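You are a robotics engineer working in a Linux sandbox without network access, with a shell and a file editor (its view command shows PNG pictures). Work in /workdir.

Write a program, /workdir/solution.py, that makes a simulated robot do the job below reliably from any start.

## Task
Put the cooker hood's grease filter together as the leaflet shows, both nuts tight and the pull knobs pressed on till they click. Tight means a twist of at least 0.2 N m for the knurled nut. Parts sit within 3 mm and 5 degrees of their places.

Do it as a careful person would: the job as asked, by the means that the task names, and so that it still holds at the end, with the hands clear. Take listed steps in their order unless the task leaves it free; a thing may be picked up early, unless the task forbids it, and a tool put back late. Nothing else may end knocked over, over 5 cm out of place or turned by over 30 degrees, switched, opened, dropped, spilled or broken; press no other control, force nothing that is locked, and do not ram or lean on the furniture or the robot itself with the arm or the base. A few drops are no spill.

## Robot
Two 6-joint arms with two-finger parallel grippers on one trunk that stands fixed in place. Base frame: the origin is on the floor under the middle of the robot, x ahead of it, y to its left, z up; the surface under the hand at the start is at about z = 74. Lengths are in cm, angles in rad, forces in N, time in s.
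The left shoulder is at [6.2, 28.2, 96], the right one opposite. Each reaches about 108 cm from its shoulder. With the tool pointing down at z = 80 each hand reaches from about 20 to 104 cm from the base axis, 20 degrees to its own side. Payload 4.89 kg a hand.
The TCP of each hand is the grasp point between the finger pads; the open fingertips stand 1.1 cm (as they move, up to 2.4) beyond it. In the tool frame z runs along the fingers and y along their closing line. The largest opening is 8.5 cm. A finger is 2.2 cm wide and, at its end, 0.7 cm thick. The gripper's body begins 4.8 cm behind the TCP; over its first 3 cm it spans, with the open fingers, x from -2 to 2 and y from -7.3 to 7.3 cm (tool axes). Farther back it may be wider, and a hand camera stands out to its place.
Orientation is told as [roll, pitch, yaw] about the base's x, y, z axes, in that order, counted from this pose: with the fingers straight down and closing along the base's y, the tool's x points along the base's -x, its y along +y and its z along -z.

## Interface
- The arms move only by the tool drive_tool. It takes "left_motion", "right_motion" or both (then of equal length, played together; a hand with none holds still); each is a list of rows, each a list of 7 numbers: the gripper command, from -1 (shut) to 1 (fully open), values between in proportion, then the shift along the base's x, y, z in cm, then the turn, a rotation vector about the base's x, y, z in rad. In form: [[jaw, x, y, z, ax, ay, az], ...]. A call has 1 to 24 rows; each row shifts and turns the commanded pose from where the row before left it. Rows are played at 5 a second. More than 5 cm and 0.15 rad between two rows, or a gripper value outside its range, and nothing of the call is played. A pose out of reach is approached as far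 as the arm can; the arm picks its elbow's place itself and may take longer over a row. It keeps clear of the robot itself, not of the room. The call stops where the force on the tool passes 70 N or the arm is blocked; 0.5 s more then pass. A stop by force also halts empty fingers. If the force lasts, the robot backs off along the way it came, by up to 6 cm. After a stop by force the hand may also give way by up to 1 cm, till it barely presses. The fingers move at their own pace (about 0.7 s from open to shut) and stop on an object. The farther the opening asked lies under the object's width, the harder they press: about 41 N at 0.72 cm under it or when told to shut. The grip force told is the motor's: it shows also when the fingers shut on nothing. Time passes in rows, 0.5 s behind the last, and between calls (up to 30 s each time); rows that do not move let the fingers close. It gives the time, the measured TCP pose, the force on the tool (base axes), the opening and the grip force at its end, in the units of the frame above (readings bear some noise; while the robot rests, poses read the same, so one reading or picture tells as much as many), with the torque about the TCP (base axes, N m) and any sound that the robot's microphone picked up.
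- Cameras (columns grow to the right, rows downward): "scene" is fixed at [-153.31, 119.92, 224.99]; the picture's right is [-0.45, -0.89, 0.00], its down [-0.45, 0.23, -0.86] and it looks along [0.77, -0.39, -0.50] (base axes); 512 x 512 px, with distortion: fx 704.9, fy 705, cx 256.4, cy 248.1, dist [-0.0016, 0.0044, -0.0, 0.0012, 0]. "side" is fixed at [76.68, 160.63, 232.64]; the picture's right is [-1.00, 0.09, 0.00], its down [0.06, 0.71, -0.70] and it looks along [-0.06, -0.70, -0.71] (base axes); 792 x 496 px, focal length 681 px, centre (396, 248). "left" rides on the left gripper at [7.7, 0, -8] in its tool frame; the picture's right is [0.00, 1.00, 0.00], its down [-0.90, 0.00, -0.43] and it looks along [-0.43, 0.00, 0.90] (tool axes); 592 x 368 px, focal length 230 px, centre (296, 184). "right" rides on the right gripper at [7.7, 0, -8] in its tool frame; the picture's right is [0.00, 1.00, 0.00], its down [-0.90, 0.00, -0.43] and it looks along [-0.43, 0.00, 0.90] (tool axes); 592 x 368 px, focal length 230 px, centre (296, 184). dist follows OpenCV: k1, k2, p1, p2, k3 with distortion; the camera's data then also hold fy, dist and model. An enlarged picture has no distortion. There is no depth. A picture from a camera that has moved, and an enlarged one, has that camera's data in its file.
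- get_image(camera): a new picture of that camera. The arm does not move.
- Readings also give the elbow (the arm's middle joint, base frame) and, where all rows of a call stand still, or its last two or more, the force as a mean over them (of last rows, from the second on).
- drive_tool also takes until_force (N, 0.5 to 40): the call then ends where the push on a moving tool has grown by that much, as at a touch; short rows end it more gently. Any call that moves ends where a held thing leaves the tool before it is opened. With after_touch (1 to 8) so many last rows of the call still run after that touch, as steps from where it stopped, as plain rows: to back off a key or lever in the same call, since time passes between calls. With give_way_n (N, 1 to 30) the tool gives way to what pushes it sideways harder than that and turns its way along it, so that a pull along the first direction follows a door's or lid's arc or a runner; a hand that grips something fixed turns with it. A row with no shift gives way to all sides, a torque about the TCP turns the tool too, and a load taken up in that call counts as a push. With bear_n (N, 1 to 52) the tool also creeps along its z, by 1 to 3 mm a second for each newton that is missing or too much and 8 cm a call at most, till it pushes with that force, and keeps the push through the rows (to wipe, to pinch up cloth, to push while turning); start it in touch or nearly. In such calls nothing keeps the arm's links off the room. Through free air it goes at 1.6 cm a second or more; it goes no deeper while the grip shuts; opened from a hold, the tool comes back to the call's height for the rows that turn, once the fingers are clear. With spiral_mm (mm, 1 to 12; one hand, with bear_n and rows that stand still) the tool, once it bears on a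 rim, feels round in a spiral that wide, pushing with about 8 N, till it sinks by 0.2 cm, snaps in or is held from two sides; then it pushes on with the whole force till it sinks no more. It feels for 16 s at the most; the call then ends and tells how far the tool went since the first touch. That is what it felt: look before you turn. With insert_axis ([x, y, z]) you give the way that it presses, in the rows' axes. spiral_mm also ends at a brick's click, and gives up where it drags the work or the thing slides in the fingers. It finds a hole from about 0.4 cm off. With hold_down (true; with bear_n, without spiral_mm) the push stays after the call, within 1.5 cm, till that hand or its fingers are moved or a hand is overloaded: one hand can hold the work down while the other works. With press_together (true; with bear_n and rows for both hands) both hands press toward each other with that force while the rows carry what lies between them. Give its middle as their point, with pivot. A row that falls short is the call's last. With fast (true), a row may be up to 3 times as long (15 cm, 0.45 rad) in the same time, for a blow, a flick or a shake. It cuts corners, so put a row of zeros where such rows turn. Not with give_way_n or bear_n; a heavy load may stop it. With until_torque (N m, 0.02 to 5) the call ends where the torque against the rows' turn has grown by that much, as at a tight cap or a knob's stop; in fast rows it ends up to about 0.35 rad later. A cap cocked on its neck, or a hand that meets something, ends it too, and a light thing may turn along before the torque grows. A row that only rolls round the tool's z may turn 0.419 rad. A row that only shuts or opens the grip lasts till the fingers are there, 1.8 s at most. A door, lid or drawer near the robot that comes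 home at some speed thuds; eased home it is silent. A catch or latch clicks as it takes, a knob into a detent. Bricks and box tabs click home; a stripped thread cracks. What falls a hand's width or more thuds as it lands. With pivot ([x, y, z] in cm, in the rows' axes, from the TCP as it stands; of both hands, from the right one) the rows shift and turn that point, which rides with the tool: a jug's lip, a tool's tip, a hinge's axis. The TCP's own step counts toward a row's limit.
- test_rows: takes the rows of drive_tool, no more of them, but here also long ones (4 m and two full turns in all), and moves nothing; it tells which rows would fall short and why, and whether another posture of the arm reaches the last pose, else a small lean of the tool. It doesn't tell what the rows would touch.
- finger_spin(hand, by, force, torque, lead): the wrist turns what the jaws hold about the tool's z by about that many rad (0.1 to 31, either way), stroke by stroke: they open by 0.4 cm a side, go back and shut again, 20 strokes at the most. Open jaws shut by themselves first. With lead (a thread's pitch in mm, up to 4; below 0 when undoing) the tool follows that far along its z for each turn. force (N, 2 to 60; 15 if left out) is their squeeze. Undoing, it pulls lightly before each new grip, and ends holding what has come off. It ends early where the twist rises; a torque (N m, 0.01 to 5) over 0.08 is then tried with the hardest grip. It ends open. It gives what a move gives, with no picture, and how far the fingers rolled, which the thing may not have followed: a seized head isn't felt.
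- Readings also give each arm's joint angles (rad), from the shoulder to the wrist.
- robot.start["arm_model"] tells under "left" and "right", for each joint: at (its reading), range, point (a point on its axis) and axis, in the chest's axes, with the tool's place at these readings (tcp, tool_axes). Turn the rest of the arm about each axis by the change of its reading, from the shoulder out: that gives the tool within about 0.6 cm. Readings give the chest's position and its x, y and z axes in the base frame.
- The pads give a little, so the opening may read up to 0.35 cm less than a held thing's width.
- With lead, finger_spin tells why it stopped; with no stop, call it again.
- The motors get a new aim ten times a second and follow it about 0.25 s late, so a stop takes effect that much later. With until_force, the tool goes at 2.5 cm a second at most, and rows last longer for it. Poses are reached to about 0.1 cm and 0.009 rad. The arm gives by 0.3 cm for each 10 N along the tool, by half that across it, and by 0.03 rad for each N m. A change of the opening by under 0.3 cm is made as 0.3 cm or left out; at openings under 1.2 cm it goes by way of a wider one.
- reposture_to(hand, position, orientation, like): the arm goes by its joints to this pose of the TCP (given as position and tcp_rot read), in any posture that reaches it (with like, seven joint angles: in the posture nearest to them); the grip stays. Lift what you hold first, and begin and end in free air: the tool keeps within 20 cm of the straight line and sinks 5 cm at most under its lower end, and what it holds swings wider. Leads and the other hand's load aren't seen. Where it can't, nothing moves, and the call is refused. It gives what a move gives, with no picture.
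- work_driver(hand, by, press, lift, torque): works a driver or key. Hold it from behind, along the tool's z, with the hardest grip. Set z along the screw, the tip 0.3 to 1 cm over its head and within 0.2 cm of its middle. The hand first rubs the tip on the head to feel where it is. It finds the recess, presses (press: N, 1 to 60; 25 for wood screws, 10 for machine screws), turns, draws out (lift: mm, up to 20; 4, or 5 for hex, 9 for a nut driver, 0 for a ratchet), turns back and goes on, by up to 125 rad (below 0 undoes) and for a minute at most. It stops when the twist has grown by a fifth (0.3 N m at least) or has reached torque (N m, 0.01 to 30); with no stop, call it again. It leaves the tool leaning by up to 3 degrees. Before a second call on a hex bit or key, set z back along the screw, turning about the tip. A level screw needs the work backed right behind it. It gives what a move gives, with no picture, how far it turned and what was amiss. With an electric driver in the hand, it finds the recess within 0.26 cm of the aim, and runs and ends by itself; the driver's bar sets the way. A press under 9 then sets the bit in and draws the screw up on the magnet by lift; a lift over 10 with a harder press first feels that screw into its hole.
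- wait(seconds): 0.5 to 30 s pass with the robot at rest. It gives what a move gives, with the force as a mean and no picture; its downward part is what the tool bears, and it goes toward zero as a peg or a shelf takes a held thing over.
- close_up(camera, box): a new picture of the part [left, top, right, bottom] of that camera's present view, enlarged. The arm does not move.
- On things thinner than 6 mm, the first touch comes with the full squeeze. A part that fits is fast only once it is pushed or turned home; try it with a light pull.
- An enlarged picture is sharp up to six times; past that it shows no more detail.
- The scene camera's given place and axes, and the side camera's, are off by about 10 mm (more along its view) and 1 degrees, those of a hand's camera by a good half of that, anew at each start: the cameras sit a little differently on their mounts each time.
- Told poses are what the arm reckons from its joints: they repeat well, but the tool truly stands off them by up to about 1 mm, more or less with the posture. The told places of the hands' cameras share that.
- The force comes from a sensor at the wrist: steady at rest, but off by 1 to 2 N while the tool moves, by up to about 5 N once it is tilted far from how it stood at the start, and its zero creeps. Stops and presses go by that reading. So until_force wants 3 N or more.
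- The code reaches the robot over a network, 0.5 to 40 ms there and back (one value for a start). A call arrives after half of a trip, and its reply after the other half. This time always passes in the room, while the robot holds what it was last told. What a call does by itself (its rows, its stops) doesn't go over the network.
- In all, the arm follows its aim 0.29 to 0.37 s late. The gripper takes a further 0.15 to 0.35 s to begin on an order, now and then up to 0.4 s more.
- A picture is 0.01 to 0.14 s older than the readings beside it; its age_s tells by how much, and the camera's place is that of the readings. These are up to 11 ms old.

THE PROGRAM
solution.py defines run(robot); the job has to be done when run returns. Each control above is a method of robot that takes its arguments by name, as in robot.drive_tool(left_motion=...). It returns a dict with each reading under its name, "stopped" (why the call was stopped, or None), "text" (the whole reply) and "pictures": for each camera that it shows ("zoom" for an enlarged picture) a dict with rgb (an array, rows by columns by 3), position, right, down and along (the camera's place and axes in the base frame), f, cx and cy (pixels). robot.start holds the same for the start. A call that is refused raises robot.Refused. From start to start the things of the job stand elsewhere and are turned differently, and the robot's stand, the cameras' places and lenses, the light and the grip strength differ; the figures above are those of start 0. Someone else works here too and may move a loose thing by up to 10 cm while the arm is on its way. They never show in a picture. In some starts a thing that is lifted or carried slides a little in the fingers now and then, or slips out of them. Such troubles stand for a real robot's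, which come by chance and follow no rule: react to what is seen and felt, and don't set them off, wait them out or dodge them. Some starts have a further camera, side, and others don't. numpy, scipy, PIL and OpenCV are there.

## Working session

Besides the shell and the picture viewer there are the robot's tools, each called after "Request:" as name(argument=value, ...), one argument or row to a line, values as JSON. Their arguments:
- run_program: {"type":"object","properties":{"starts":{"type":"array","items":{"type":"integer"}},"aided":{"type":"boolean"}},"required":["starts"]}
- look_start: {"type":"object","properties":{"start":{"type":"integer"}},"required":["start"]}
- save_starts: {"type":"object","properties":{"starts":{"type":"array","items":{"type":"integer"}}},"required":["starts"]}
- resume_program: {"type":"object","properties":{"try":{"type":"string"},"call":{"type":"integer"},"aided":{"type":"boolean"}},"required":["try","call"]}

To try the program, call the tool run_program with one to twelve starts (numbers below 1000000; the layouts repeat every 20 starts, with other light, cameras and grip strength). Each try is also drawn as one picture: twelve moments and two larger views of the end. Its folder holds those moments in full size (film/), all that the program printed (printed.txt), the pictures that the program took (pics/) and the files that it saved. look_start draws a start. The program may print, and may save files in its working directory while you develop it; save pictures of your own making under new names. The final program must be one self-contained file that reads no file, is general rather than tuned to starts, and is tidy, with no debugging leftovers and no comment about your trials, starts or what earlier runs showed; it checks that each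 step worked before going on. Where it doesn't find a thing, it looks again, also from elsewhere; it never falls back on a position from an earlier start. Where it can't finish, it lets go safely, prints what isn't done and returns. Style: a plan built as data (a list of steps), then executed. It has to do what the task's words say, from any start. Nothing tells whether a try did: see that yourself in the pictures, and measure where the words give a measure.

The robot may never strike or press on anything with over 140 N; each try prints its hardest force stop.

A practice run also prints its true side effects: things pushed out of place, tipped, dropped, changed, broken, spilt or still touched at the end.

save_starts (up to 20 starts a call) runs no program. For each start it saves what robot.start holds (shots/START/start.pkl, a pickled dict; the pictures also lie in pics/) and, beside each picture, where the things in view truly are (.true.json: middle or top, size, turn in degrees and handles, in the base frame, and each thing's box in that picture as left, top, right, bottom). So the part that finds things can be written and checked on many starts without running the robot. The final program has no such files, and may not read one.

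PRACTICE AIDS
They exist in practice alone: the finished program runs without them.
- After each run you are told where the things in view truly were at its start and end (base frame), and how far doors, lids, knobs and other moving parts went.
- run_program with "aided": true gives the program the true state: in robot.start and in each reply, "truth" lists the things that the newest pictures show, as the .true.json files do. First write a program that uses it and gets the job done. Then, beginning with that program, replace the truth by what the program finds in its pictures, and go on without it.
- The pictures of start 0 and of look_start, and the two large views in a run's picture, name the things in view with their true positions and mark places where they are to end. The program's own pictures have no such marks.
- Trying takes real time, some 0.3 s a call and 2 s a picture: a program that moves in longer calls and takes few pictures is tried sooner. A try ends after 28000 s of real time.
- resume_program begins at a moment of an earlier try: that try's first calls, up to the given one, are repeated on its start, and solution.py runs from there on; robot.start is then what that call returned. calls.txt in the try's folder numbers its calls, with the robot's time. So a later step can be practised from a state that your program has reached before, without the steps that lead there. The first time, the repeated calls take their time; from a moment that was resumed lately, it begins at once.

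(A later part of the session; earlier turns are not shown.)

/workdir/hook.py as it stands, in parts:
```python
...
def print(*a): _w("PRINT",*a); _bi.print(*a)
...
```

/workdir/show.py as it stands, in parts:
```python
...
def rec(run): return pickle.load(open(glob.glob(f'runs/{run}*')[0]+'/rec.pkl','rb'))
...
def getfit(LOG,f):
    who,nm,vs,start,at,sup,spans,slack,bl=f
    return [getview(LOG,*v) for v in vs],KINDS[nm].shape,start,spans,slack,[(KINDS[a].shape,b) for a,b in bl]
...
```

```bash
cd /workdir && cat src/c_arms.py && cat src/d_job.py
```

```text
# ------------------------------------------------------------------------------------------ hands

class Hand:
    """One arm with its gripper and camera."""

    def __init__(self, robot, name):
        self.robot, self.name, self.reading = robot, name, robot.start
        self.side = 1 if name == "left" else -1
        self.shoulder = np.array(robot.start["arm_model"][name]["point"][0][:2])
        self.jaw = 1.0
        self.correction = np.eye(4)     # of the camera's told pose
        self.calibrated = False
        self.table = TABLE              # the table's height as this arm reckons it
        self.holding = None             # the kind of thing in the fingers
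        self.grip = None                # its pose in the hand's axes

    def read(self, what):
        return self.reading[f"{self.name}_{what}"]

    @property
    def pose(self):
        return pose(*self.read("position"), *self.read("tcp_rot"))

    @property
    def gap(self):
        return float(np.clip(self.read("finger_gap"), 0, 8.5))

    def rows(self, targets, stride, turn):
        """Rows that lead through the targets; the wrist turns the way that stays within its range."""
        here, joints = numbers(self.pose), self.read("joint angles")
        here[5] += 2 * np.pi * round((self.side * (joints[6] - joints[0]) - here[5]) / (2 * np.pi))
        path = [pose(*here)]
        for there in map(numbers, targets):
            change = there - here
            count = int(max(norm(change[:3]) / stride, np.abs(change[3:]).sum() / turn)) + 1
            path += [pose(*(here + change * (i + 1) / count)) for i in range(count)]
            here = there
        return [[self.jaw, *(b[:3, 3] - a[:3, 3]).tolist(),
                 *Rotation.from_matrix(b[:3, :3] @ a[:3, :3].T).as_rotvec().tolist()]
                for a, b in zip(path, path[1:])]

    def still(self, count):
        return [[self.jaw, 0, 0, 0, 0, 0, 0]] * count

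    def play(self, rows, **options):
        """Play rows; returns why they were stopped, if they were."""
        for first in range(0, len(rows), 24):
            self.reading = self.robot.drive_tool(
                **{f"{self.name}_motion": rows[first:first + 24]}, **options)
            if self.reading["stopped"]:
                return self.reading["stopped"]
        return None

    def reaches(self, *targets):
        """Whether the arm can go through these poses, with a little reach to spare."""
        outward = [(at[:2, 3] - self.shoulder) / norm(at[:2, 3] - self.shoulder) for at in targets]
        rows = self.rows([pose(*out) @ at for out, at in zip(outward, targets)], 100.0, 2.0)
        return "short" not in self.robot.test_rows(**{f"{self.name}_motion": rows})["text"]

    def move(self, *targets, stride=4.0):
        """Go through the poses in free air."""
        stopped = self.play(self.rows(targets, stride, 0.13) + self.still(1))
        if stopped or norm(self.pose[:3, 3] - targets[-1][:3, 3]) > 0.6:
            raise Trouble(f"the {self.name} hand did not arrive: {stopped or 'out of reach'}")

    def settle(self, target, span):
        """Come as near to a pose as the joints allow, for a part that reaches that far from the TCP."""
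        for _ in range(6):
            self.move(target, stride=1.5)
            x, y, z, roll, pitch, yaw = np.abs(numbers(inverse(target) @ self.pose))
            if x < 0.025 and y + span * yaw < 0.06 and z + span * max(roll, pitch) < 0.1:
                return

    def feel(self, target, stride=0.2, force=4.0):
        """Go towards a pose till the hand meets something; returns whether it did."""
        return bool(self.play(self.rows([target], stride, 0.03), until_force=force))

    def open_to(self, gap):
        self.jaw = float(np.clip(gap / 4.25 - 1, -1, 1))
        self.play(self.still(5))

    def look(self):
        picture = self.robot.get_image(camera=self.name)["pictures"][self.name]
        return View(picture, self.correction, self.pose, self.gap)

    def look_closely(self, points):
        """The whole picture, and an enlarged one of the part of it that shows the points."""
        wide = self.look()
        pixels = wide.project(points)[0].clip(0, wide.size)
        low, high = pixels.min(axis=0), pixels.max(axis=0)
        half = wide.size / 2 * np.clip(((high - low + 16) / wide.size).max(), 1 / 5, 1 / 1.2)
        middle = np.clip((low + high) / 2, half, wide.size - half)
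        corners = [int(value) for value in (*(middle - half), *(middle + half))]
        picture = self.robot.close_up(camera=self.name, box=corners)["pictures"]["zoom"]
        return [wide, View(picture, self.correction, self.pose, self.gap)]


def grip_pose(kind, shift=0.0, pitch=0.0, roll=0.0):
    """Where a part sits in the hand: gripped that far from its middle, the hand leaning so much."""
    height = kind.pinch + 0.8 * abs(pitch) + 2.5 * abs(roll)
    return pose(z=-fingertip(kind.width), roll=-roll, pitch=-pitch) @ pose(x=shift, z=-height)


def room(bodies, obstacles):
    """The least clearance between two lists of (shape, pose)."""
    least = np.inf
    for (one, here), (other, there) in itertools.product(bodies, obstacles):
        between = inverse(here) @ there
        if norm(between[:3, 3]) < one.radius + other.radius:
            least = min(least, one.clearance(placed(between, other.points)),
                        other.clearance(placed(inverse(between), np.vstack(one.corners))))
    return least


def hand_bodies(at, gap):
    return [(gripper_shape(round(gap, 1)), at), (CAMERA_CASE, at)]


# ------------------------------------------------------------------------------------------- plan

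@dataclass(frozen=True, eq=False)
class Step:
    name: str
    kind: Kind
    seat: np.ndarray                    # the part's final pose in the frame's axes
    gate: float                         # height over the table at which it first meets its guides
    finish: str = "release"             # the Job method that makes it fast
    shift: float = 0.0                  # grip that far from its middle, to keep clear of the studs


def make_plan():
    """The leaflet's steps in their order."""
    plan = [Step(f"trough at {y:+d}", TROUGH, pose(y=y, z=0.4), 2.3, shift=3.2 * (abs(y) == 10))
            for y in (10, 6, 2, -2, -6, -10)]
    plan += [Step(f"baffle at {y:+d}", BAFFLE, pose(y=y, z=1.1), 2.3) for y in (-8, -4, 0, 4, 8)]
    plan += [Step("clamp bar", BAR, pose(z=2.5, yaw=np.pi / 2), STUD_TOP)]
    plan += [Step(f"nut at {y:+.1f}", NUT, pose(y=y, z=3.5), STUD_TOP, "screw_tight")
             for y in (-STUD_Y, STUD_Y)]
    plan += [Step(f"knob at {y:+.0f}", KNOB, pose(y=y, z=3.5), 2.5 + PIN_TOP, "press_home")
             for y in (-PIN_X, PIN_X)]
    return plan


# -------------------------------------------------------------------------------------------- job

LOOKOUT = 32.0                          # height over the table for surveys; clears the leaflet
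LOOKOUTS = [[(48, 30), (66, 30), (82, 30)], [(42, 8), (62, 8), (78, 12), (72, 55), (46, 55)]]
CALIBRATION = [(-1.2, 0.45), (-1.2, 0.85), (0.0, 0.85), (0.0, 0.45), (0.0, 0.15), (1.0, 0.5)]
CARRY = 6.5                             # height of a carried part over the table; clears the studs
TIGHT = 0.35                            # N m
ATTEMPTS = 6


class Job:
    def __init__(self, robot, plan):
        self.robot, self.plan = robot, plan
        self.hands = [Hand(robot, "left"), Hand(robot, "right")]
        self.frame = self.leaflet = None
        self.loose = []                 # (kind, pose) of the parts on the table
        self.views = []                 # the last survey's pictures
        self.done = []

    # ---- what is where

    def assembled(self):
        return [(FRAME.shape, self.frame)] + [(s.kind.shape, self.frame @ s.seat) for s in self.done]

    def obstacles(self, but=None):
        return (self.assembled() + [(LEAFLET.shape, self.leaflet)]
                + [(kind.shape, at) for kind, at in self.loose if at is not but])

    def missing(self):
        wanted = [step.kind for step in self.plan if step not in self.done]
        for kind, _ in self.loose:
            wanted.remove(kind)
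        return wanted

    def lookouts(self):
        """Pictures of the table from above; each further batch adds some from other places."""
        self.views = []
        for stations in LOOKOUTS:
            for hand in self.hands:
                self.use(hand)
                for x, y in stations:
                    station = pose(x, hand.side * y, TABLE + LOOKOUT)
                    if hand.reaches(station):
                        self.rise(hand, LOOKOUT)
                        hand.move(station)
                        self.views.append((hand, hand.look()))
            yield [view for _, view in self.views]

    def survey(self):
        """Find the frame, the leaflet and the loose parts."""
        self.loose = []
        for views in self.lookouts():
            frames = find(views, FRAME, self.hands[0].table)
            if not frames:
                continue
            self.frame = frames[0]
            for hand in self.hands:
                if not hand.calibrated:
                    self.calibrate(hand)
            for hand, view in self.views:
                view.correct(hand.correction)
            table = np.mean([hand.table for hand in self.hands])
            known = [(FRAME, self.frame)]
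            if self.leaflet is None:
                self.leaflet = next(iter(find(views, LEAFLET, table, known)), None)
            if self.leaflet is None:
                continue
            known.append((LEAFLET, self.leaflet))
            self.loose = []
            for kind in dict.fromkeys(sorted(self.missing(), key=lambda kind: -kind.length)):
                found = find(views, kind, table, known + self.loose)
                self.loose += [(kind, at) for at in found[:self.missing().count(kind)]]
            if not self.missing():
                return
        if self.frame is None or self.leaflet is None:
            raise Trouble("the frame or the leaflet is not in sight")

    def calibrate(self, hand):
        """Look at the frame from several sides to learn how the hand's camera truly sits."""
        self.use(hand)
        self.rise(hand, LOOKOUT)
        mount = inverse(hand.pose) @ hand.look().told
        slant = np.arcsin(mount[0, 2])
        rim = placed(self.frame, [(x, y, 2) for x in (-10, 10) for y in (-16, 16)])
        views = []
        for yaw, lean in CALIBRATION:
            target = pose(*self.frame[:3, 3], pitch=slant - lean, yaw=hand.side * yaw)
            target = target @ pose(*(-mount[:3, 3] - 27 * mount[:3, 2])) @ pose(x=1.0)
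            if hand.reaches(target):
                hand.move(target)
                views.append(hand.look_closely(rim)[1])
        correction, frame, worst = calibrate(views, self.frame)
        if len(views) < 3 or worst > 0.3:
            raise Trouble(f"the {hand.name} camera's views of the frame do not agree")
        hand.correction, hand.table, hand.calibrated = correction, frame[2, 3], True
        self.frame = frame

    def locate_frame(self, hand, views, blockers):
        """Refresh the frame's pose from a hand's pictures."""
        x, y, _, _, _, yaw = numbers(self.frame)
        frame, support = fit(views, FRAME.shape, pose(x, y, hand.table, yaw=yaw),
                             lying_spans(FRAME, 0.5), (0, 0, 0.05, 0, 0, 0),
                             blockers + self.assembled()[1:])
        if support < 0.25:
            raise Trouble("the frame is not where it was")
        self.frame = frame

    # ---- getting about

    def rise(self, hand, height):
        lift = hand.table + height - hand.pose[2, 3]
        if lift > 0.3:
            hand.move(raised(hand.pose, lift), stride=2.5)

    def park(self, hand):
        rest = pose(44, hand.side * 48, TABLE + LOOKOUT)
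        if distance(hand.pose, rest) > 1:
            self.rise(hand, 14)
            here = numbers(hand.pose)
            back = (hand.shoulder - here[:2]) * 0.12
            hand.move(pose(*(here[:2] + back), TABLE + LOOKOUT, *here[3:]), rest)

    def use(self, hand):
        for other in self.hands:
            if other is not hand:
                self.park(other)

    def travel(self, hand, target):
        """Go to a pose over the parts, round the leaflet if it is in the way."""
        def bodies(at):
            load = [(hand.holding.shape, at @ hand.grip)] if hand.holding else []
            return hand_bodies(at, hand.gap) + load

        def clear(path):
            stops = [numbers(at) for at in path]
            between = [pose(*(a + share * (b - a))) for a, b in zip(stops, stops[1:])
                       for share in np.linspace(0, 1, 12)]
            rooms = [room(bodies(at), [(LEAFLET.shape, self.leaflet)]) for at in between]
            return min(rooms) > min(2.0, rooms[0] - 0.3, rooms[-1] - 0.3)

        height = CARRY + (1.5 if any(step.kind is KNOB for step in self.done) else 0)
        height += hand.table - (hand.grip[2, 3] if hand.holding else -2.5)
        start, end = (raised(at, max(height - at[2, 3], 0)) for at in (hand.pose, target))
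        for detour in (0, 5, 10, 16, 24):
            away = pose(*(-detour * self.leaflet[:3, 0]))
            path = [start, away @ start, away @ end, end]
            if clear(path):
                hand.move(*path, target, stride=3.5)
                return
        raise Trouble("the leaflet is in the way")

    # ---- taking a part

    def grasps(self, hand, kind, grips):
        """(part's pose, hand's pose, grip, opening) with room for the fingers, the easiest first."""
        turns = np.arange(0, 2 * np.pi, np.pi / (6 if kind.round else 1))
        parts = sorted((at for other, at in self.loose if other is kind),
                       key=lambda at: norm(at[:2, 3] - hand.shoulder))
        for grip, part in itertools.product(grips, parts):
            poses = [part @ pose(yaw=turn) @ inverse(grip) for turn in turns]
            for at in sorted(poses, key=lambda at: abs(numbers(at)[5])):
                for opening in (kind.width + 1.6, kind.width + 0.9):
                    bodies = hand_bodies(at, opening)
                    if abs(numbers(at)[5]) < 2.5 and room(bodies, self.obstacles(but=part)) > 0.3:
                        yield part, at, grip, opening
                        break

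    def pick(self, hand, kind, part, grasp, grip, opening):
        turn = inverse(part) @ grasp @ grip
        at = pose(z=hand.table - part[2, 3]) @ part @ turn
        around = [(x, y, kind.top) for x in (-1, 1) for y in (-1, 1)] * np.array(
            [min(kind.length, 16) / 2 + 1, kind.width / 2 + 1, 1])

        def sight(reach):
            views = hand.look_closely(placed(at, around))
            seen, support = fit(views, kind.shape, at, lying_spans(kind, reach))
            if support < 0.25:
                raise Trouble(f"the {kind.name} is not where it was")
            return seen

        hand.open_to(opening)
        self.travel(hand, raised(at @ inverse(grip), 6.0))
        at = sight(1.0)
        hand.move(raised(at @ inverse(grip), 4.0))
        if hand.feel(at @ inverse(grip), stride=0.4):
            raise Trouble(f"the fingers met something on the way to the {kind.name}")
        at = sight(0.4)
        hand.settle(at @ inverse(grip), 1.0)
        hand.open_to(0)
        if not kind.width - 0.45 < hand.gap < kind.width + 0.2:
            raise Trouble(f"the fingers did not close on the {kind.name}")
        x, _, z, *_ = numbers(inverse(hand.pose) @ at)
        hand.holding, hand.grip = kind, pose(x - grip[0, 3], 0, z - grip[2, 3]) @ grip
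        self.loose = [(other, where) for other, where in self.loose if where is not part]

    def fetch(self, step):
        """Take a part for the step with a hand that can also put it in; returns that hand."""
        kind, seat = step.kind, self.frame @ step.seat
        parts = [at for other, at in self.loose if other is kind]
        if not parts:
            raise Trouble(f"no {kind.name} is in sight")
        hands = sorted(self.hands, key=lambda hand: min(
            max(norm(at[:2, 3] - hand.shoulder) for at in (part, seat)) for part in parts))
        for hand in hands:
            self.use(hand)
            for part, grasp, grip, opening in self.grasps(hand, kind, [grip_pose(kind, step.shift)]):
                goal = self.goal(hand, step, grip, grasp)
                if hand.reaches(raised(grasp, 7), grasp, raised(goal, 5), goal):
                    self.pick(hand, kind, part, grasp, grip, opening)
                    return hand
        shifts = (0.0,) if kind.round else (0.0, 3.5, -3.5)
        grips = [grip_pose(kind, shift, pitch, roll) for roll in (0.0, 0.15, -0.15)
                 for pitch in (0.0, -0.25, -0.45, -0.65) for shift in shifts]
        for hand in sorted(self.hands, key=lambda hand: norm(parts[0][:2, 3] - hand.shoulder)):
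            self.use(hand)
            for part, grasp, grip, opening in self.grasps(hand, kind, grips):
                if hand.reaches(raised(grasp, 7), grasp):
                    self.pick(hand, kind, part, grasp, grip, opening)
                    self.set_down(hand)
                    return None
        raise Trouble(f"no {kind.name} can be gripped")

    def set_down(self, hand):
        """Lay the held part on bare table where both hands reach it."""
        kind = hand.holding
        patch = np.mgrid[-kind.length / 2 - 2:kind.length / 2 + 2:1.0, -5:5.1:1.0, :1].reshape(3, -1).T
        spots = [pose(x, y, hand.table, yaw=yaw) for x in range(40, 84, 3) for y in range(-48, 49, 3)
                 for yaw in (0.0, -hand.side * np.pi / 2)]
        for spot in sorted(spots, key=lambda at: distance(at, pose(55, 0))):
            points = placed(spot, patch)
            if any(covers(other, at, points, 0.5).any() for other, at in self.loose + [(FRAME, self.frame)]):
                continue
            layers = [view.sample(view.layers, view.project(points)[0][None])[0] for _, view in self.views]
            bare = np.any([(seen[:, 0] < 0.3) & (seen[:, 2] > 0.9) for seen in layers], axis=0)
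            target = spot @ inverse(hand.grip)
            if bare.all() and hand.reaches(raised(target, 7), target):
                self.travel(hand, raised(target, 2.5))
                hand.feel(raised(target, -0.5))
                self.loose.append((kind, spot))
                self.release(hand)
                return
        raise Trouble(f"there is no room to lay the {kind.name} down")

    # ---- putting it in

    def goal(self, hand, step, grip, near):
        """The hand's pose with the part on its seat."""
        poses = [self.frame @ step.seat @ pose(yaw=turn) @ inverse(grip) for turn in (0, np.pi)]
        return min(poses, key=lambda at: abs(numbers(at)[5] - 0.1 * numbers(near)[5]))

    def look_at_grip(self, hand, reach):
        """Measure how the part sits in the fingers, and the frame below it; False if it is not seen."""
        kind, held = hand.holding, hand.pose @ hand.grip
        nearest = max(-kind.length / 2, -9.0 - hand.grip[0, 3])
        views = hand.look_closely(placed(held, [
            (x, y, z) for x in (nearest - 1, min(nearest + 6, kind.length / 2 + 1))
            for y in (-2.5, 2.5) for z in (-2.0, kind.top)]))
        held, support = fit(views, kind.shape, held, (reach, 0, reach, 0, 0 if kind.round else reach / 6, 0),
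                            (0, 0.1, 0, 0.01, 0.02, 0 if kind.round else 0.01))
        if support > 0.25:
            hand.grip = inverse(hand.pose) @ held
            self.locate_frame(hand, views, [(kind.shape, held)])
        return support > 0.25

    def align(self, hand, step, hover):
        """Line the held part up over its seat, both as seen in the same pictures."""
        span = step.kind.length / 2
        for _ in range(4):
            hand.settle(raised(self.goal(hand, step, hand.grip, hand.pose), hover), span)
            if not self.look_at_grip(hand, 0.1):
                return False
            target = raised(self.goal(hand, step, hand.grip, hand.pose), hover)
            x, y, z, roll, pitch, yaw = np.abs(numbers(inverse(target @ hand.grip) @ hand.pose @ hand.grip))
            if x < 0.045 and y + span * yaw < 0.09 and z + span * max(roll, pitch) < 0.25:
                break
        return True

    def insert(self, hand, step):
        hover = step.gate + 0.6 - step.seat[2, 3]
        for _ in range(5):
            goal = self.goal(hand, step, hand.grip, hand.pose)
            self.travel(hand, raised(goal @ pose(x=-4.0), CARRY - step.seat[2, 3]))
            if not self.look_at_grip(hand, 0.7):
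                raise Trouble(f"the {step.kind.name} is not seen in the fingers")
            self.travel(hand, raised(self.goal(hand, step, hand.grip, hand.pose), hover + 0.5))
            if self.align(hand, step, hover):
                above = hand.pose
                hand.feel(raised(above, -hover - 0.3), stride=0.15)
                depth = self.frame[2, 3] + step.gate - (hand.pose @ hand.grip)[2, 3]
                if depth > (0.4 if step.kind.round else step.gate - step.seat[2, 3] - 0.3):
                    return
                hand.move(raised(above, 0.8), stride=1.0)
        raise Trouble(f"the {step.kind.name} does not go in")

    def release(self, hand):
        hand.open_to(hand.holding.width + 0.45)
        hand.holding = None
        hand.play([[hand.jaw, 0, 0, 0.8, 0, 0, 0]] * 6 + hand.still(1))

    def screw_tight(self, hand):
        for _ in range(6):
            hand.reading = self.robot.finger_spin(hand=hand.name, by=31.0, lead=1.0, torque=TIGHT)
            if "torque asked" in hand.reading["text"]:
                self.release(hand)
                return
        raise Trouble("the nut does not come tight")

    def press_home(self, hand):
        hand.play(hand.still(20), bear_n=50.0)
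        self.release(hand)

    def check(self, hand, step):
        """See that the part sits on its seat."""
        kind = step.kind
        seat = self.frame @ step.seat
        hand.open_to(8.5)
        hand.move(raised(self.goal(hand, step, grip_pose(kind), hand.pose), 6.0))
        views = hand.look_closely(placed(seat, np.vstack(kind.shape.corners)))
        self.locate_frame(hand, views, [(kind.shape, seat)])
        seat = self.frame @ step.seat
        tilt = 0.0 if kind.round else 0.05
        at, support = fit(views, kind.shape, seat, (0.3, 0.3, 0.6, 0, tilt, 0), (0, 0, 0, 0.02, 0, tilt),
                          self.assembled())
        off = norm(placed(at, kind.shape.points) - placed(seat, kind.shape.points), axis=1).max()
        print(step.name, "support", round(support, 2), "off", round(off, 2), numbers(inverse(seat) @ at).round(3))

    def perform(self, step):
        hand = self.fetch(step) or self.fetch(step)
        if hand is None:
            raise Trouble(f"no hand can bring a {step.kind.name} to its place")
        self.insert(hand, step)
        getattr(self, step.finish)(hand)
        self.check(hand, step)
        self.done.append(step)

    def let_go(self):
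        """Free the hands without dropping anything."""
        for hand in self.hands:
            if hand.holding and hand.gap > 1.5:
                self.set_down(hand)
            elif hand.jaw < -0.9:
                hand.open_to(hand.gap + 1.0)
            hand.holding = None
            self.rise(hand, 12)


def run(robot):
    job = Job(robot, make_plan())
    surveyed = False
    for step in job.plan:
        for _ in range(ATTEMPTS):
            try:
                if not surveyed:
                    job.let_go()
                    job.survey()
                    surveyed = True
                job.perform(step)
                break
            except Trouble as trouble:
                print(f"{step.name}: {trouble}")
                surveyed = False
        else:
            break
    job.let_go()
    for hand in job.hands:
        job.park(hand)
    left = [step.name for step in job.plan if step not in job.done]
    print("Not done: " + ", ".join(left) if left else "The filter is assembled.")
```

```bash
cd /workdir && cat hook.py show.py refit.py devlib.py build.py && ls runs/011_start0 && sed -n 1,400p runs/011_start0/dev.txt | cut -c1-200 | tail -130
```

```text
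# ======== DEV HOOK ========
import pickle as _pk, traceback as _tb, sys as _sys, time as _time, builtins as _bi
_LOG=[]; _F=open("dev.txt","w"); _N=[0]
def _w(*a): _F.write(" ".join(str(x) for x in a)+"\n"); _F.flush()
def _r(a,n=2): return np.round(np.asarray(a,float),n).tolist()
def print(*a): _w("PRINT",*a); _bi.print(*a)
class _Rec:
    def __init__(s,robot): s._r=robot; s.start=robot.start; s.Refused=robot.Refused; _LOG.append(("start",{},s._pack(robot.start)))
    def _pack(s,r):
        r=dict(r); r["pictures"]={k:dict(c,rgb=cv2.imencode(".png",c["rgb"])[1]) for k,c in r.get("pictures",{}).items() if k not in("scene","side")}; return r
    def __getattr__(s,name):
        def call(**k):
            r=getattr(s._r,name)(**k); _LOG.append((name,k,s._pack(r))); _N[0]=len(_LOG)-1
            for c in r.get("pictures",{}).values(): c["id"]=_N[0]
            h=k.get("hand") or ("left" if "left_motion" in k else "right")
            f=_sys._getframe(1); who=[]
            while f and len(who)<4: who.append(f.f_code.co_name); f=f.f_back
            if name=="test_rows": _w(_N[0],"test",h,r["text"][:90])
            elif name not in("get_image","close_up"):
                extra={a:b for a,b in r.items() if not a.startswith(("left","right","chest")) and a not in("text","pictures","truth","t","stopped")}
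                _w(_N[0],"t=%.0f"%r["t"],"<".join(who[1:]),h[0],_r(r[h+"_position"]),_r(r[h+"_tcp_rot"],3),"gap",r[h+"_finger_gap"],"F",r[h+"_ft_force"],"M",r[h+"_moment"],(r["stopped"] or "")[:110],extra or "")
            return r
        return call
_View=View
class View(_View):
    def __init__(s,p,*a): _View.__init__(s,p,*a); s.id=p.get("id")
_fit=fit; _FITS=[]
def fit(views,shape,start,spans,slack=(0,)*6,blockers=()):
    at,sup=_fit(views,shape,start,spans,slack,blockers); who=_sys._getframe(1).f_code.co_name
    nm=lambda sh:[k.name for k in globals().values() if isinstance(k,Kind) and k.shape is sh][0]
    if who!="find":
        _FITS.append((who,nm(shape),[(v.id,v.camera,v.hand,v.gap) for v in views],start,at,sup,spans,slack,[(nm(a),b) for a,b in blockers]))
        _w("   fit#%d"%(len(_FITS)-1),who,nm(shape),"sup %.2f"%sup,"d",_r(numbers(inverse(start)@at),3),"at",_r(numbers(at),3))
    return at,sup
_cal=calibrate
def calibrate(*a):
    r=_cal(*a); _w("CAL",_r(numbers(r[0]),3),_r(numbers(r[1]),3),r[2]); return r
_find=find
def find(v,k,*a):
    r=_find(v,k,*a); _w("FIND",k.name,[_r(numbers(x)[[0,1,5]]) for x in r]); return r
_run=run
def run(robot):
    try: _run(_Rec(robot))
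    except Exception: print(_tb.format_exc()[-1200:])
    finally: _pk.dump((_LOG,_FITS),open("rec.pkl","wb"))
"""show.py run fitnumbers... : overlay of recorded fits"""
from devlib import *
KINDS={k.name:k for k in vars(M).values() if isinstance(k,Kind)}
def rec(run): return pickle.load(open(glob.glob(f'runs/{run}*')[0]+'/rec.pkl','rb'))
def getview(LOG,i,camera,hand,gap):
    c=dict(list(LOG[i][2]['pictures'].values())[0]); c['rgb']=cv2.imdecode(c['rgb'],1)
    v=View(c,np.eye(4),hand,gap); v.correct(inverse(v.told)@camera); return v
def getfit(LOG,f):
    who,nm,vs,start,at,sup,spans,slack,bl=f
    return [getview(LOG,*v) for v in vs],KINDS[nm].shape,start,spans,slack,[(KINDS[a].shape,b) for a,b in bl]
if __name__=='__main__':
    LOG,FITS=rec(sys.argv[1]); ims=[]
    for a in sys.argv[2:]:
        n=int(a.rstrip('rwz')); V,shape,start,spans,slack,bl=getfit(LOG,FITS[n])
        if 'z' in a: V=V[-1:]
        if 'w' in a: V=V[:1]
        for v in V: ims.append(v.rgb.astype(np.uint8) if 'r' in a else draw(v,[(shape,FITS[n][4])],blockers=bl))
    sheet(ims,min(3,len(ims)) if len(ims)!=4 else 2,'tmp/a.png')
"""refit.py run who kind : redo recorded fits with the present code"""
from show import *
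LOG,FITS=rec(sys.argv[1])
for n,f in enumerate(FITS):
    if f[0]==sys.argv[2] and f[1]==sys.argv[3]:
        a=getfit(LOG,f); at,sup=fit(*a); print(n,'old %.2f'%f[5],numbers(inverse(f[3])@f[4]),'new %.2f'%sup,numbers(inverse(f[3])@at))
import pickle,sys,cv2,numpy as np,glob,time
from sheet import load,sheet
import types
M=types.ModuleType('M'); sys.modules['M']=M
exec(compile(''.join(open(f).read() for f in sorted(glob.glob('/workdir/src/[a-z]_*.py'))),'main','exec'),M.__dict__)
from M import *
np.set_printoptions(precision=3,suppress=True,linewidth=160)
def mkview(c,corr=np.eye(4)): return View(c,corr,pose(*c['tcp'],*c['rot']),c['gap'])
NAMES={'filter frame':FRAME,'grease trough':TROUGH,'baffle':BAFFLE,'clamp bar':BAR,'knurled nut':NUT,'pull knob':KNOB}
def truth(things):
    out=[]
    for t in things:
        k=NAMES.get(t['name'])
        if k: out.append((k,pose(*t['centre'][:2],74,yaw=np.radians(t['yaw']+(0 if k is BAR else 90)))))
    return out
def draw(view,items,sc=1,blockers=(),mask=True):
    im=cv2.resize(view.rgb.astype(np.uint8),None,fx=sc,fy=sc,interpolation=cv2.INTER_CUBIC)
    if mask:
        m=cv2.resize(view.open,None,fx=sc,fy=sc,interpolation=cv2.INTER_NEAREST); e=m-cv2.erode(m,np.ones((3,3))); im[e>0]=(0,128,255)
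    for shape,at,*col in items:
        P=placed(at,shape.points); ok=np.ones(len(P),bool)
        for o,w in [(shape,at)]+[b for b in blockers if b[1] is not at]:
            ok&=~o.hides(placed(inverse(w),P),placed(inverse(w),view.camera[:3,3]))
        for u,v in ((view.project(P[ok])[0]+0.5)*sc).astype(int):
            if 0<=u<im.shape[1] and 0<=v<im.shape[0]: im[v,u]=col[0] if col else (0,255,0)
    return im
STARTS=(2,3,6,7,9,12,14,15,17,18)
def data(s): return load(f'runs/007_start{s}/log.pkl'),truth(pickle.load(open(f'runs/007_start{s}/things.pkl','rb')))
import glob,sys
s=''.join(open(f).read() for f in sorted(glob.glob('/workdir/src/[a-z]_*.py')))
if 'final' not in sys.argv: s+=open('/workdir/hook.py').read()
compile(s,'solution.py','exec'); open('/workdir/solution.py','w').write(s); print(len(s.split('\n')),'lines')
calls.txt
dev.txt
film
film.png
pics
printed.txt
rec.pkl
solution.py
166 t=216 move<settle<align l [72.56, 7.02, 80.05] [-0.003, 0.0, -0.014] gap 2.81 F [-0.4, -0.8, 0.0] M [0.12, -0.07, -0.01]  
167 t=217 move<settle<align l [72.64, 6.95, 80.0] [0.0, 0.009, -0.005] gap 2.81 F [0.0, -0.5, -0.4] M [0.08, 0.02, -0.01]  
168 t=218 move<settle<align l [72.7, 7.05, 80.12] [0.007, 0.005, -0.005] gap 2.81 F [-0.6, -0.8, -0.9] M [0.13, -0.07, -0.01]  
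169 t=220 move<settle<align l [72.56, 7.03, 80.01] [-0.002, -0.002, -0.01] gap 2.81 F [-0.1, -0.2, 0.1] M [0.04, 0.0, 0.0]  
170 t=221 move<settle<align l [72.66, 6.98, 80.08] [-0.002, -0.002, -0.01] gap 2.81 F [0.1, -0.1, -0.3] M [0.02, 0.03, 0.0]  
171 t=222 move<settle<align l [72.57, 7.03, 80.04] [0.001, 0.007, -0.011] gap 2.81 F [-0.3, -1.0, 0.1] M [0.14, -0.04, -0.01]  
   fit#60 look_at_grip trough sup 0.54 d [0.015, -0.011, 0.025, 0.001, -0.002, -0.0] at [72.495, 6.985, 76.892, 0.002, 0.002, -0.011]
   fit#61 locate_frame frame sup 0.59 d [0.006, -0.014, 0.021, 0.0, 0.0, 0.0] at [72.531, 4.96, 73.971, 0.0, 0.0, -0.009]
174 t=223 move<settle<align l [72.67, 6.98, 80.04] [0.001, 0.007, -0.011] gap 2.81 F [-0.6, -0.3, 0.0] M [0.05, -0.08, -0.01]  
175 t=224 move<settle<align l [72.56, 7.04, 80.03] [0.001, 0.007, -0.011] gap 2.81 F [-0.1, -0.7, -0.4] M [0.11, -0.02, -0.01]  
176 t=226 move<settle<align l [72.67, 6.99, 80.02] [-0.002, -0.002, -0.002] gap 2.81 F [-0.2, -0.9, 0.1] M [0.13, -0.03, -0.01]  
177 t=227 move<settle<align l [72.58, 7.03, 79.98] [0.002, 0.007, -0.011] gap 2.81 F [-0.1, -0.3, -0.1] M [0.05, 0.0, -0.01]  
178 t=228 move<settle<align l [72.64, 7.0, 80.06] [0.002, 0.007, -0.011] gap 2.81 F [-0.7, -0.8, -0.1] M [0.12, -0.09, -0.01]  
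   fit#62 look_at_grip trough sup 0.59 d [0.03, -0.006, -0.035, 0.0, 0.002, -0.0] at [72.594, 6.953, 76.877, 0.003, 0.004, -0.011]
   fit#63 locate_frame frame sup 0.57 d [0.019, 0.003, 0.009, 0.0, 0.0, -0.0] at [72.551, 4.963, 73.958, 0.0, 0.0, -0.009]
181 t=232 feel<insert<perform l [72.68, 7.02, 77.53] [0.002, 0.002, -0.01] gap 2.81 F [-0.9, -0.7, 3.5] M [0.16, 0.1, 0.01] stopped in row 19 (left hand): the force on the tool changed by as much as w
182 t=235 open_to<release<perform l [72.68, 7.03, 77.53] [-0.007, 0.005, -0.011] gap 3.28 F [-0.3, -0.1, 0.3] M [0.02, -0.03, 0.0]  
183 t=237 release<perform<run l [72.63, 7.02, 82.35] [-0.007, 0.005, -0.011] gap 3.28 F [-0.5, -0.5, 0.0] M [0.08, -0.06, -0.02]  
184 t=240 open_to<check<perform l [72.63, 7.02, 82.33] [-0.007, 0.005, -0.011] gap 8.53 F [-0.4, -0.3, -0.2] M [0.06, -0.05, -0.02]  
185 t=241 move<check<perform l [72.58, 6.95, 83.46] [0.001, 0.0, -0.011] gap 8.53 F [-0.5, -0.8, -0.2] M [0.11, -0.07, -0.01]  
   fit#64 locate_frame frame sup 0.59 d [-0.026, 0.02, -0.01, 0.0, 0.0, 0.0] at [72.525, 4.983, 73.939, 0.0, 0.0, -0.009]
   fit#65 check trough sup 0.55 d [0.062, -0.011, 0.014, 0.003, -0.001, -0.001] at [72.604, 6.972, 74.353, 0.003, -0.001, -0.01]
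PRINT trough at +2 support 0.55 off 0.07 [ 0.062 -0.011  0.014  0.003 -0.001 -0.001]
188 test left every row is in reach
189 t=243 open_to<pick<fetch l [72.58, 6.96, 83.45] [0.001, 0.002, -0.009] gap 4.41 F [-0.3, -1.5, -0.4] M [0.21, -0.03, -0.01]  
190 t=248 move<travel<pick l [66.1, 54.57, 83.02] [0.001, -0.007, -0.321] gap 4.41 F [0.0, -1.0, 0.2] M [0.15, 0.02, -0.01]  
   fit#66 sight trough sup 0.68 d [-0.008, -0.001, 0.0, 0.0, 0.0, -0.0] at [66.087, 54.572, 73.949, 0.0, 0.0, -0.328]
193 t=249 move<pick<fetch l [66.14, 54.55, 81.11] [0.004, 0.001, -0.33] gap 4.41 F [-0.4, -0.4, 0.3] M [0.06, -0.04, 0.0]  
194 t=252 feel<pick<fetch l [66.12, 54.55, 77.04] [0.004, 0.001, -0.33] gap 4.41 F [-0.4, -1.0, 0.3] M [0.14, -0.05, 0.0]  
   fit#67 sight trough sup 0.67 d [-0.012, 0.007, 0.0, 0.0, 0.0, 0.0] at [66.078, 54.582, 73.949, 0.0, 0.0, -0.327]
197 t=253 move<settle<pick l [66.12, 54.55, 77.03] [-0.007, 0.003, -0.33] gap 4.41 F [-0.3, -0.9, 0.7] M [0.14, -0.03, 0.0]  
198 t=254 move<settle<pick l [66.02, 54.6, 77.12] [0.004, 0.002, -0.321] gap 4.41 F [-0.3, -0.5, 0.7] M [0.08, -0.03, 0.0]  
199 t=256 move<settle<pick l [66.12, 54.55, 77.11] [0.002, -0.007, -0.33] gap 4.41 F [-0.2, -0.6, 0.3] M [0.08, -0.02, -0.01]  
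200 t=257 move<settle<pick l [66.01, 54.6, 77.0] [-0.007, 0.003, -0.33] gap 4.41 F [-0.2, -0.5, 0.1] M [0.07, -0.02, 0.0]  
201 t=258 move<settle<pick l [66.18, 54.64, 77.11] [0.003, 0.002, -0.321] gap 4.41 F [0.0, -0.4, 0.0] M [0.06, 0.0, -0.01]  
202 t=259 move<settle<pick l [66.11, 54.53, 77.02] [0.004, 0.002, -0.33] gap 4.41 F [-0.5, -0.9, 0.4] M [0.12, -0.06, 0.0]  
203 t=261 open_to<pick<fetch l [66.01, 54.57, 77.02] [0.004, 0.0, -0.33] gap 2.81 F [-0.1, -0.7, 0.1] M [0.13, 0.0, -0.01]  
204 t=266 move<travel<insert l [68.48, 2.92, 83.55] [-0.002, -0.002, -0.012] gap 2.81 F [-0.3, -0.1, -0.7] M [0.02, -0.02, -0.01]  
   fit#68 look_at_grip trough sup 0.50 d [-0.112, -0.028, 0.406, -0.006, 0.052, -0.006] at [68.433, 2.887, 80.885, -0.008, 0.05, -0.018]
   fit#69 locate_frame frame sup 0.59 d [0.023, -0.04, -0.003, 0.0, 0.0, -0.001] at [72.547, 4.943, 73.946, 0.0, 0.0, -0.009]
207 t=268 move<travel<insert l [72.38, 2.96, 80.0] [0.0, -0.056, -0.004] gap 2.81 F [0.0, -0.6, 0.4] M [0.1, 0.02, 0.01]  
208 t=270 move<settle<align l [72.49, 3.01, 79.5] [0.004, -0.047, -0.003] gap 2.81 F [-0.3, -1.0, -0.1] M [0.15, -0.02, 0.01]  
209 t=271 move<settle<align l [72.44, 2.92, 79.51] [0.012, -0.052, -0.003] gap 2.81 F [-0.6, -1.1, -0.2] M [0.15, -0.06, 0.01]  
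   fit#70 look_at_grip trough sup 0.49 d [-0.016, 0.031, 0.026, -0.004, -0.001, -0.001] at [72.511, 2.955, 76.873, 0.003, -0.0, -0.009]
   fit#71 locate_frame frame sup 0.61 d [-0.03, 0.025, 0.041, 0.0, 0.0, 0.001] at [72.517, 4.968, 73.991, 0.0, 0.0, -0.009]
212 t=273 feel<insert<perform l [72.46, 2.92, 78.89] [0.01, -0.056, -0.003] gap 2.81 F [-0.2, -1.2, 0.7] M [0.13, -0.13, -0.01] stopped in row 8 (left hand): the force on the tool changed by as much a
213 t=274 move<insert<perform l [72.38, 2.96, 80.32] [0.016, -0.049, -0.003] gap 2.81 F [-0.6, -1.3, -0.9] M [0.19, -0.08, -0.01]  
214 t=276 move<travel<insert l [68.42, 2.97, 82.92] [0.004, -0.051, -0.003] gap 2.81 F [0.2, -1.3, -0.5] M [0.2, 0.03, 0.0]  
   fit#72 look_at_grip trough sup 0.58 d [0.02, -0.024, 0.012, -0.004, 0.0, 0.0] at [68.509, 2.959, 80.295, -0.009, 0.001, -0.01]
   fit#73 locate_frame frame sup 0.57 d [0.021, 0.007, -0.001, 0.0, 0.0, 0.0] at [72.538, 4.974, 73.948, 0.0, 0.0, -0.009]
217 t=279 move<travel<insert l [72.46, 2.93, 79.97] [0.01, -0.056, -0.003] gap 2.81 F [-0.3, -0.9, 0.1] M [0.13, -0.03, 0.01]  
218 t=280 move<settle<align l [72.39, 2.95, 79.4] [0.014, -0.047, -0.004] gap 2.81 F [-0.7, -0.8, -0.1] M [0.11, -0.09, 0.0]  
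219 t=281 move<settle<align l [72.46, 2.93, 79.55] [0.017, -0.054, 0.001] gap 2.81 F [0.0, -1.3, 0.1] M [0.19, 0.02, 0.0]  
220 t=282 move<settle<align l [72.46, 2.94, 79.44] [0.017, -0.054, 0.001] gap 2.81 F [-0.2, -1.0, 0.2] M [0.14, -0.01, 0.01]  
221 t=283 move<settle<align l [72.39, 3.01, 79.45] [0.009, -0.051, -0.007] gap 2.81 F [0.1, -1.2, -0.1] M [0.17, 0.03, 0.0]  
222 t=284 move<settle<align l [72.44, 2.96, 79.49] [0.014, -0.052, -0.002] gap 2.81 F [-0.1, -1.4, -0.6] M [0.2, 0.0, 0.02]  
   fit#74 look_at_grip trough sup 0.49 d [-0.002, 0.016, -0.008, -0.001, -0.001, 0.001] at [72.529, 2.992, 76.857, -0.0, -0.001, -0.008]
   fit#75 locate_frame frame sup 0.60 d [0.003, 0.001, 0.002, 0.0, 0.0, 0.0] at [72.541, 4.976, 73.951, 0.0, 0.0, -0.009]
225 t=287 feel<insert<perform l [72.45, 2.94, 78.85] [0.012, -0.061, -0.002] gap 2.81 F [-0.5, -1.4, 0.7] M [0.19, -0.09, 0.0] stopped in row 8 (left hand): the force on the tool changed by as much as
226 t=288 move<insert<perform l [72.42, 3.0, 80.32] [0.01, -0.044, 0.0] gap 2.81 F [-0.5, -1.0, -0.4] M [0.14, -0.07, -0.02]  
227 t=290 move<travel<insert l [68.44, 2.98, 82.85] [0.017, -0.049, -0.002] gap 2.81 F [0.0, -1.2, 0.0] M [0.18, 0.0, 0.01]  
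   fit#76 look_at_grip trough sup 0.59 d [0.01, -0.013, -0.012, 0.002, -0.004, -0.0] at [68.531, 3.007, 80.205, 0.005, -0.002, -0.008]
   fit#77 locate_frame frame sup 0.58 d [-0.008, 0.001, 0.008, 0.0, 0.0, -0.0] at [72.533, 4.977, 73.958, 0.0, 0.0, -0.009]
230 t=293 move<travel<insert l [72.42, 2.94, 80.03] [0.017, -0.049, -0.002] gap 2.81 F [0.3, -1.0, 0.2] M [0.14, 0.06, 0.01]  
231 t=294 move<settle<align l [72.41, 2.94, 79.52] [0.011, -0.044, -0.009] gap 2.81 F [-0.4, -1.2, 0.2] M [0.19, -0.04, 0.02]  
232 t=295 move<settle<align l [72.42, 2.95, 79.52] [0.007, -0.053, 0.0] gap 2.81 F [-0.4, -1.1, -0.3] M [0.16, -0.03, 0.01]  
   fit#78 look_at_grip trough sup 0.52 d [-0.018, -0.003, 0.009, -0.002, 0.002, -0.001] at [72.504, 2.948, 76.883, -0.007, -0.004, -0.007]
   fit#79 locate_frame frame sup 0.61 d [0.004, -0.006, 0.031, 0.0, 0.0, 0.0] at [72.537, 4.971, 73.98, 0.0, 0.0, -0.009]
235 t=297 feel<insert<perform l [72.44, 2.94, 78.88] [0.009, -0.056, 0.0] gap 2.81 F [-0.8, -0.6, 1.1] M [0.04, -0.15, -0.01] stopped in row 7 (left hand): the force on the tool changed by as much as 
236 t=299 move<insert<perform l [72.46, 2.95, 80.27] [0.014, -0.047, 0.0] gap 2.81 F [-0.1, -1.2, -0.8] M [0.17, -0.01, 0.0]  
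237 t=301 move<travel<insert l [68.48, 2.96, 82.93] [0.014, -0.047, 0.0] gap 2.81 F [0.2, -0.8, -0.3] M [0.12, 0.04, 0.0]  
   fit#80 look_at_grip trough sup 0.60 d [-0.026, 0.01, -0.004, -0.0, -0.003, 0.0] at [68.522, 2.987, 80.289, -0.0, -0.001, -0.007]
   fit#81 locate_frame frame sup 0.58 d [-0.019, -0.012, 0.014, 0.0, 0.0, -0.0] at [72.518, 4.96, 73.964, 0.0, 0.0, -0.009]
240 t=303 move<travel<insert l [72.41, 2.96, 80.0] [0.014, -0.047, 0.0] gap 2.81 F [-0.2, -0.8, 0.6] M [0.1, -0.01, 0.01]  
241 t=304 move<settle<align l [72.46, 2.92, 79.49] [0.014, -0.047, -0.009] gap 2.81 F [-0.3, -1.0, 0.3] M [0.15, -0.02, 0.01]  
242 t=305 move<settle<align l [72.46, 2.92, 79.48] [0.014, -0.045, 0.0] gap 2.81 F [-0.6, -0.6, 0.4] M [0.09, -0.07, 0.01]  
   fit#82 look_at_grip trough sup 0.52 d [0.024, 0.025, 0.026, -0.001, -0.001, 0.0] at [72.521, 2.971, 76.865, -0.001, 0.0, -0.007]
   fit#83 locate_frame frame sup 0.62 d [0.015, 0.021, 0.034, 0.0, 0.0, 0.0] at [72.533, 4.981, 73.983, 0.0, 0.0, -0.009]
245 t=308 feel<insert<perform l [72.49, 2.91, 78.84] [0.012, -0.056, 0.0] gap 2.81 F [-0.3, -1.1, 0.3] M [0.13, -0.06, 0.0] stopped in row 8 (left hand): the force on the tool changed by as much as wa
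246 t=309 move<insert<perform l [72.41, 2.96, 80.29] [0.012, -0.037, 0.0] gap 2.81 F [-0.4, -1.0, -0.7] M [0.13, -0.05, 0.0]  
247 t=311 move<travel<insert l [68.48, 2.9, 82.98] [0.012, -0.037, 0.0] gap 2.81 F [-0.2, -0.7, 0.5] M [0.1, -0.02, 0.0]  
   fit#84 look_at_grip trough sup 0.53 d [-0.016, -0.026, 0.021, -0.001, 0.001, 0.0] at [68.504, 2.92, 80.386, -0.004, 0.009, -0.007]
   fit#85 locate_frame frame sup 0.58 d [-0.016, -0.021, 0.015, 0.0, 0.0, -0.0] at [72.518, 4.961, 73.964, 0.0, 0.0, -0.009]
250 t=314 move<travel<insert l [72.47, 2.96, 79.94] [0.015, -0.049, 0.0] gap 2.81 F [-0.7, -0.4, 0.0] M [0.05, -0.09, 0.0]  
251 t=315 move<settle<align l [72.42, 2.95, 79.43] [0.016, -0.049, -0.009] gap 2.81 F [0.0, -0.7, 0.2] M [0.1, 0.02, 0.01]  
252 t=316 move<settle<align l [72.4, 2.93, 79.41] [0.016, -0.049, 0.0] gap 2.81 F [-0.7, -0.7, 0.0] M [0.1, -0.08, 0.01]  
253 t=317 move<settle<align l [72.53, 2.9, 79.49] [0.016, -0.049, 0.0] gap 2.81 F [-0.5, -0.7, -0.3] M [0.11, -0.06, 0.01]  
254 t=318 move<settle<align l [72.45, 2.94, 79.47] [0.021, -0.042, 0.0] gap 2.81 F [-0.4, -0.6, -0.4] M [0.09, -0.06, 0.0]  
   fit#86 look_at_grip trough sup 0.47 d [-0.008, 0.005, -0.008, -0.001, 0.001, -0.0] at [72.479, 2.988, 76.869, 0.004, 0.005, -0.007]
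   fit#87 locate_frame frame sup 0.62 d [0.006, 0.013, 0.022, 0.0, 0.0, -0.0] at [72.524, 4.974, 73.971, 0.0, 0.0, -0.009]
257 t=322 feel<insert<perform l [72.44, 2.96, 77.75] [0.019, -0.038, 0.0] gap 2.81 F [0.2, -0.9, 1.3] M [0.12, 0.1, 0.01] stopped in row 15 (left hand): the force on the tool changed by as much as was
258 t=323 move<insert<perform l [72.41, 2.96, 80.26] [0.021, -0.04, 0.0] gap 2.81 F [-0.4, -1.4, -0.4] M [0.2, -0.04, 0.0]  
PRINT trough at -2: the trough does not go in
259 test left left hand would fall short: row 1, 2 (row 1: joint 3 at its end (1 is at the shoulder); sh
260 test left left hand would fall short: row 1, 2 (row 1: joint 3 at its end (1 is at the shoulder); sh
261 test left left hand would fall short: row 1, 2 (row 1: joint 3 at its end (1 is at the shoulder); sh
PRINT trough at -2: there is no room to lay the trough down
262 test left left hand would fall short: row 1, 2 (row 1: joint 3 at its end (1 is at the shoulder); sh
263 test left left hand would fall short: row 1, 2 (row 1: joint 3 at its end (1 is at the shoulder); sh
264 test left left hand would fall short: row 1, 2 (row 1: joint 3 at its end (1 is at the shoulder); sh
PRINT trough at -2: there is no room to lay the trough down
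265 test left left hand would fall short: row 1, 2 (row 1: joint 3 at its end (1 is at the shoulder); sh
266 test left left hand would fall short: row 1, 2 (row 1: joint 3 at its end (1 is at the shoulder); sh
267 test left left hand would fall short: row 1, 2 (row 1: joint 3 at its end (1 is at the shoulder); sh
PRINT trough at -2: there is no room to lay the trough down
268 test left left hand would fall short: row 1, 2 (row 1: joint 3 at its end (1 is at the shoulder); sh
269 test left left hand would fall short: row 1, 2 (row 1: joint 3 at its end (1 is at the shoulder); sh
270 test left left hand would fall short: row 1, 2 (row 1: joint 3 at its end (1 is at the shoulder); sh
PRINT trough at -2: there is no room to lay the trough down
271 test left left hand would fall short: row 1, 2 (row 1: joint 3 at its end (1 is at the shoulder); sh
272 test left left hand would fall short: row 1, 2 (row 1: joint 3 at its end (1 is at the shoulder); sh
273 test left left hand would fall short: row 1, 2 (row 1: joint 3 at its end (1 is at the shoulder); sh
PRINT trough at -2: there is no room to lay the trough down
274 test left left hand would fall short: row 1, 2 (row 1: joint 3 at its end (1 is at the shoulder); sh
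275 test left left hand would fall short: row 1, 2 (row 1: joint 3 at its end (1 is at the shoulder); sh
276 test left left hand would fall short: row 1, 2 (row 1: joint 3 at its end (1 is at the shoulder); sh
PRINT Traceback (most recent call last):
  File "solution.py", line 1031, in run
    try: _run(_Rec(robot))
         ~~~~^^^^^^^^^^^^^
  File "solution.py", line 982, in run
    job.let_go()
    ~~~~~~~~~~^^
  File "solution.py", line 958, in let_go
    self.set_down(hand)
    ~~~~~~~~~~~~~^^^^^^
  File "solution.py", line 860, in set_down
    raise Trouble(f"there is no room to lay the {kind.name} down")
<run_path>.Trouble: there is no room to lay the trough down
```

View /workdir/start0/pics/000_side.png

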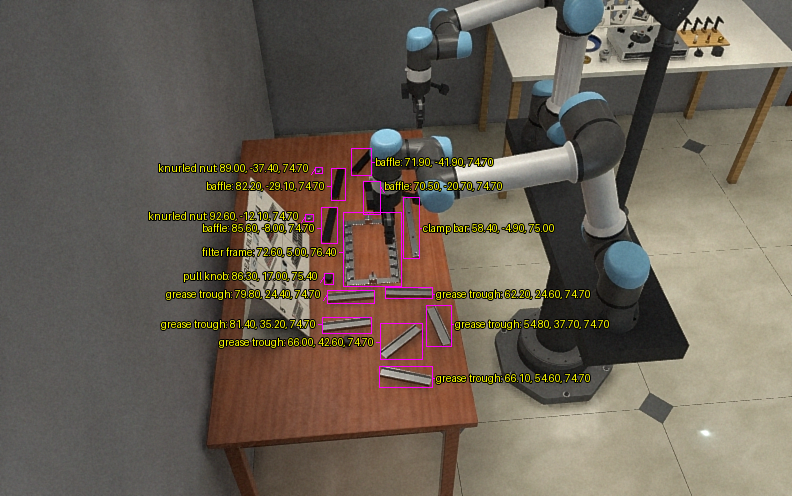

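```bash
cd /workdir && grep -n "look_at_grip" runs/011_start0/dev.txt | cut -c1-140 | head -12; cat sheet.py; python3 - <<'E'
from show import *
LOG,FITS=rec('011')
ims=[]
ns=[n for n,f in enumerate(FITS) if f[0]=='look_at_grip' and f[6][0]>0.5]
print(ns)
for n in (ns[2],ns[3]):
    V,*_=getfit(LOG,FITS[n]); ims.append(cv2.resize(V[0].rgb.astype(np.uint8)[0:368,150:450],None,fx=2,fy=2,interpolation=cv2.INTER_CUBIC))
cv2.imwrite('tmp/a.png',np.hstack(ims)[...,::-1])
E
```

```text
97:   fit#38 look_at_grip trough sup 0.65 d [0.032, -0.043, 0.004, 0.001, -0.005, 0.002] at [68.627, 15.056, 80.553, -0.003, -0.007, -0.007]
103:   fit#40 look_at_grip trough sup 0.61 d [-0.013, 0.029, 0.011, 0.002, 0.001, 0.002] at [72.61, 15.031, 76.928, 0.003, 0.002, -0.008]
125:   fit#46 look_at_grip trough sup 0.65 d [0.003, -0.035, 0.0, 0.001, -0.002, -0.001] at [68.519, 10.955, 80.39, 0.001, 0.005, -0.011]
131:   fit#48 look_at_grip trough sup 0.67 d [-0.016, -0.015, 0.003, -0.0, 0.001, 0.001] at [72.572, 10.91, 76.833, -0.002, -0.003, -0.012]
156:   fit#54 look_at_grip trough sup 0.54 d [-0.014, -0.029, 0.022, 0.001, -0.002, -0.001] at [68.465, 6.901, 80.412, 0.004, -0.0, -0.013]
165:   fit#56 look_at_grip trough sup 0.58 d [0.001, -0.009, -0.0, -0.0, 0.001, 0.0] at [72.582, 6.913, 76.931, -0.003, -0.001, -0.014]
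173:   fit#58 look_at_grip trough sup 0.59 d [-0.01, 0.0, 0.015, -0.001, -0.001, 0.0] at [72.492, 6.973, 76.886, -0.003, -0.003, -0.014]
181:   fit#60 look_at_grip trough sup 0.54 d [0.015, -0.011, 0.025, 0.001, -0.002, -0.0] at [72.495, 6.985, 76.892, 0.002, 0.002, -0.011]
188:   fit#62 look_at_grip trough sup 0.59 d [0.03, -0.006, -0.035, 0.0, 0.002, -0.0] at [72.594, 6.953, 76.877, 0.003, 0.004, -0.011]
213:   fit#68 look_at_grip trough sup 0.50 d [-0.112, -0.028, 0.406, -0.006, 0.052, -0.006] at [68.433, 2.887, 80.885, -0.008, 0.05, -0.018]
218:   fit#70 look_at_grip trough sup 0.49 d [-0.016, 0.031, 0.026, -0.004, -0.001, -0.001] at [72.511, 2.955, 76.873, 0.003, -0.0, -0.009]
223:   fit#72 look_at_grip trough sup 0.58 d [0.02, -0.024, 0.012, -0.004, 0.0, 0.0] at [68.509, 2.959, 80.295, -0.009, 0.001, -0.01]
import pickle,sys,cv2,numpy as np
def load(p):
    L=pickle.load(open(p,'rb'))
    for c in L:
        if c['rgb'].ndim<3: c['rgb']=cv2.imdecode(c['rgb'],1)
    return L
def sheet(ims,cols,out,sc=1):
    ims=[cv2.resize(i,None,fx=sc,fy=sc,interpolation=cv2.INTER_AREA) if sc!=1 else i for i in ims]
    h=max(i.shape[0] for i in ims); w=max(i.shape[1] for i in ims)
    S=np.zeros((h*((len(ims)+cols-1)//cols),w*cols,3),np.uint8)
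    for k,i in enumerate(ims):
        if i.ndim==2: i=cv2.cvtColor(i,cv2.COLOR_GRAY2RGB)
        S[k//cols*h:k//cols*h+i.shape[0],k%cols*w:k%cols*w+i.shape[1]]=i
    cv2.imwrite(out,S[:,:,::-1])
[38, 46, 54, 68, 72, 76, 80, 84]
```

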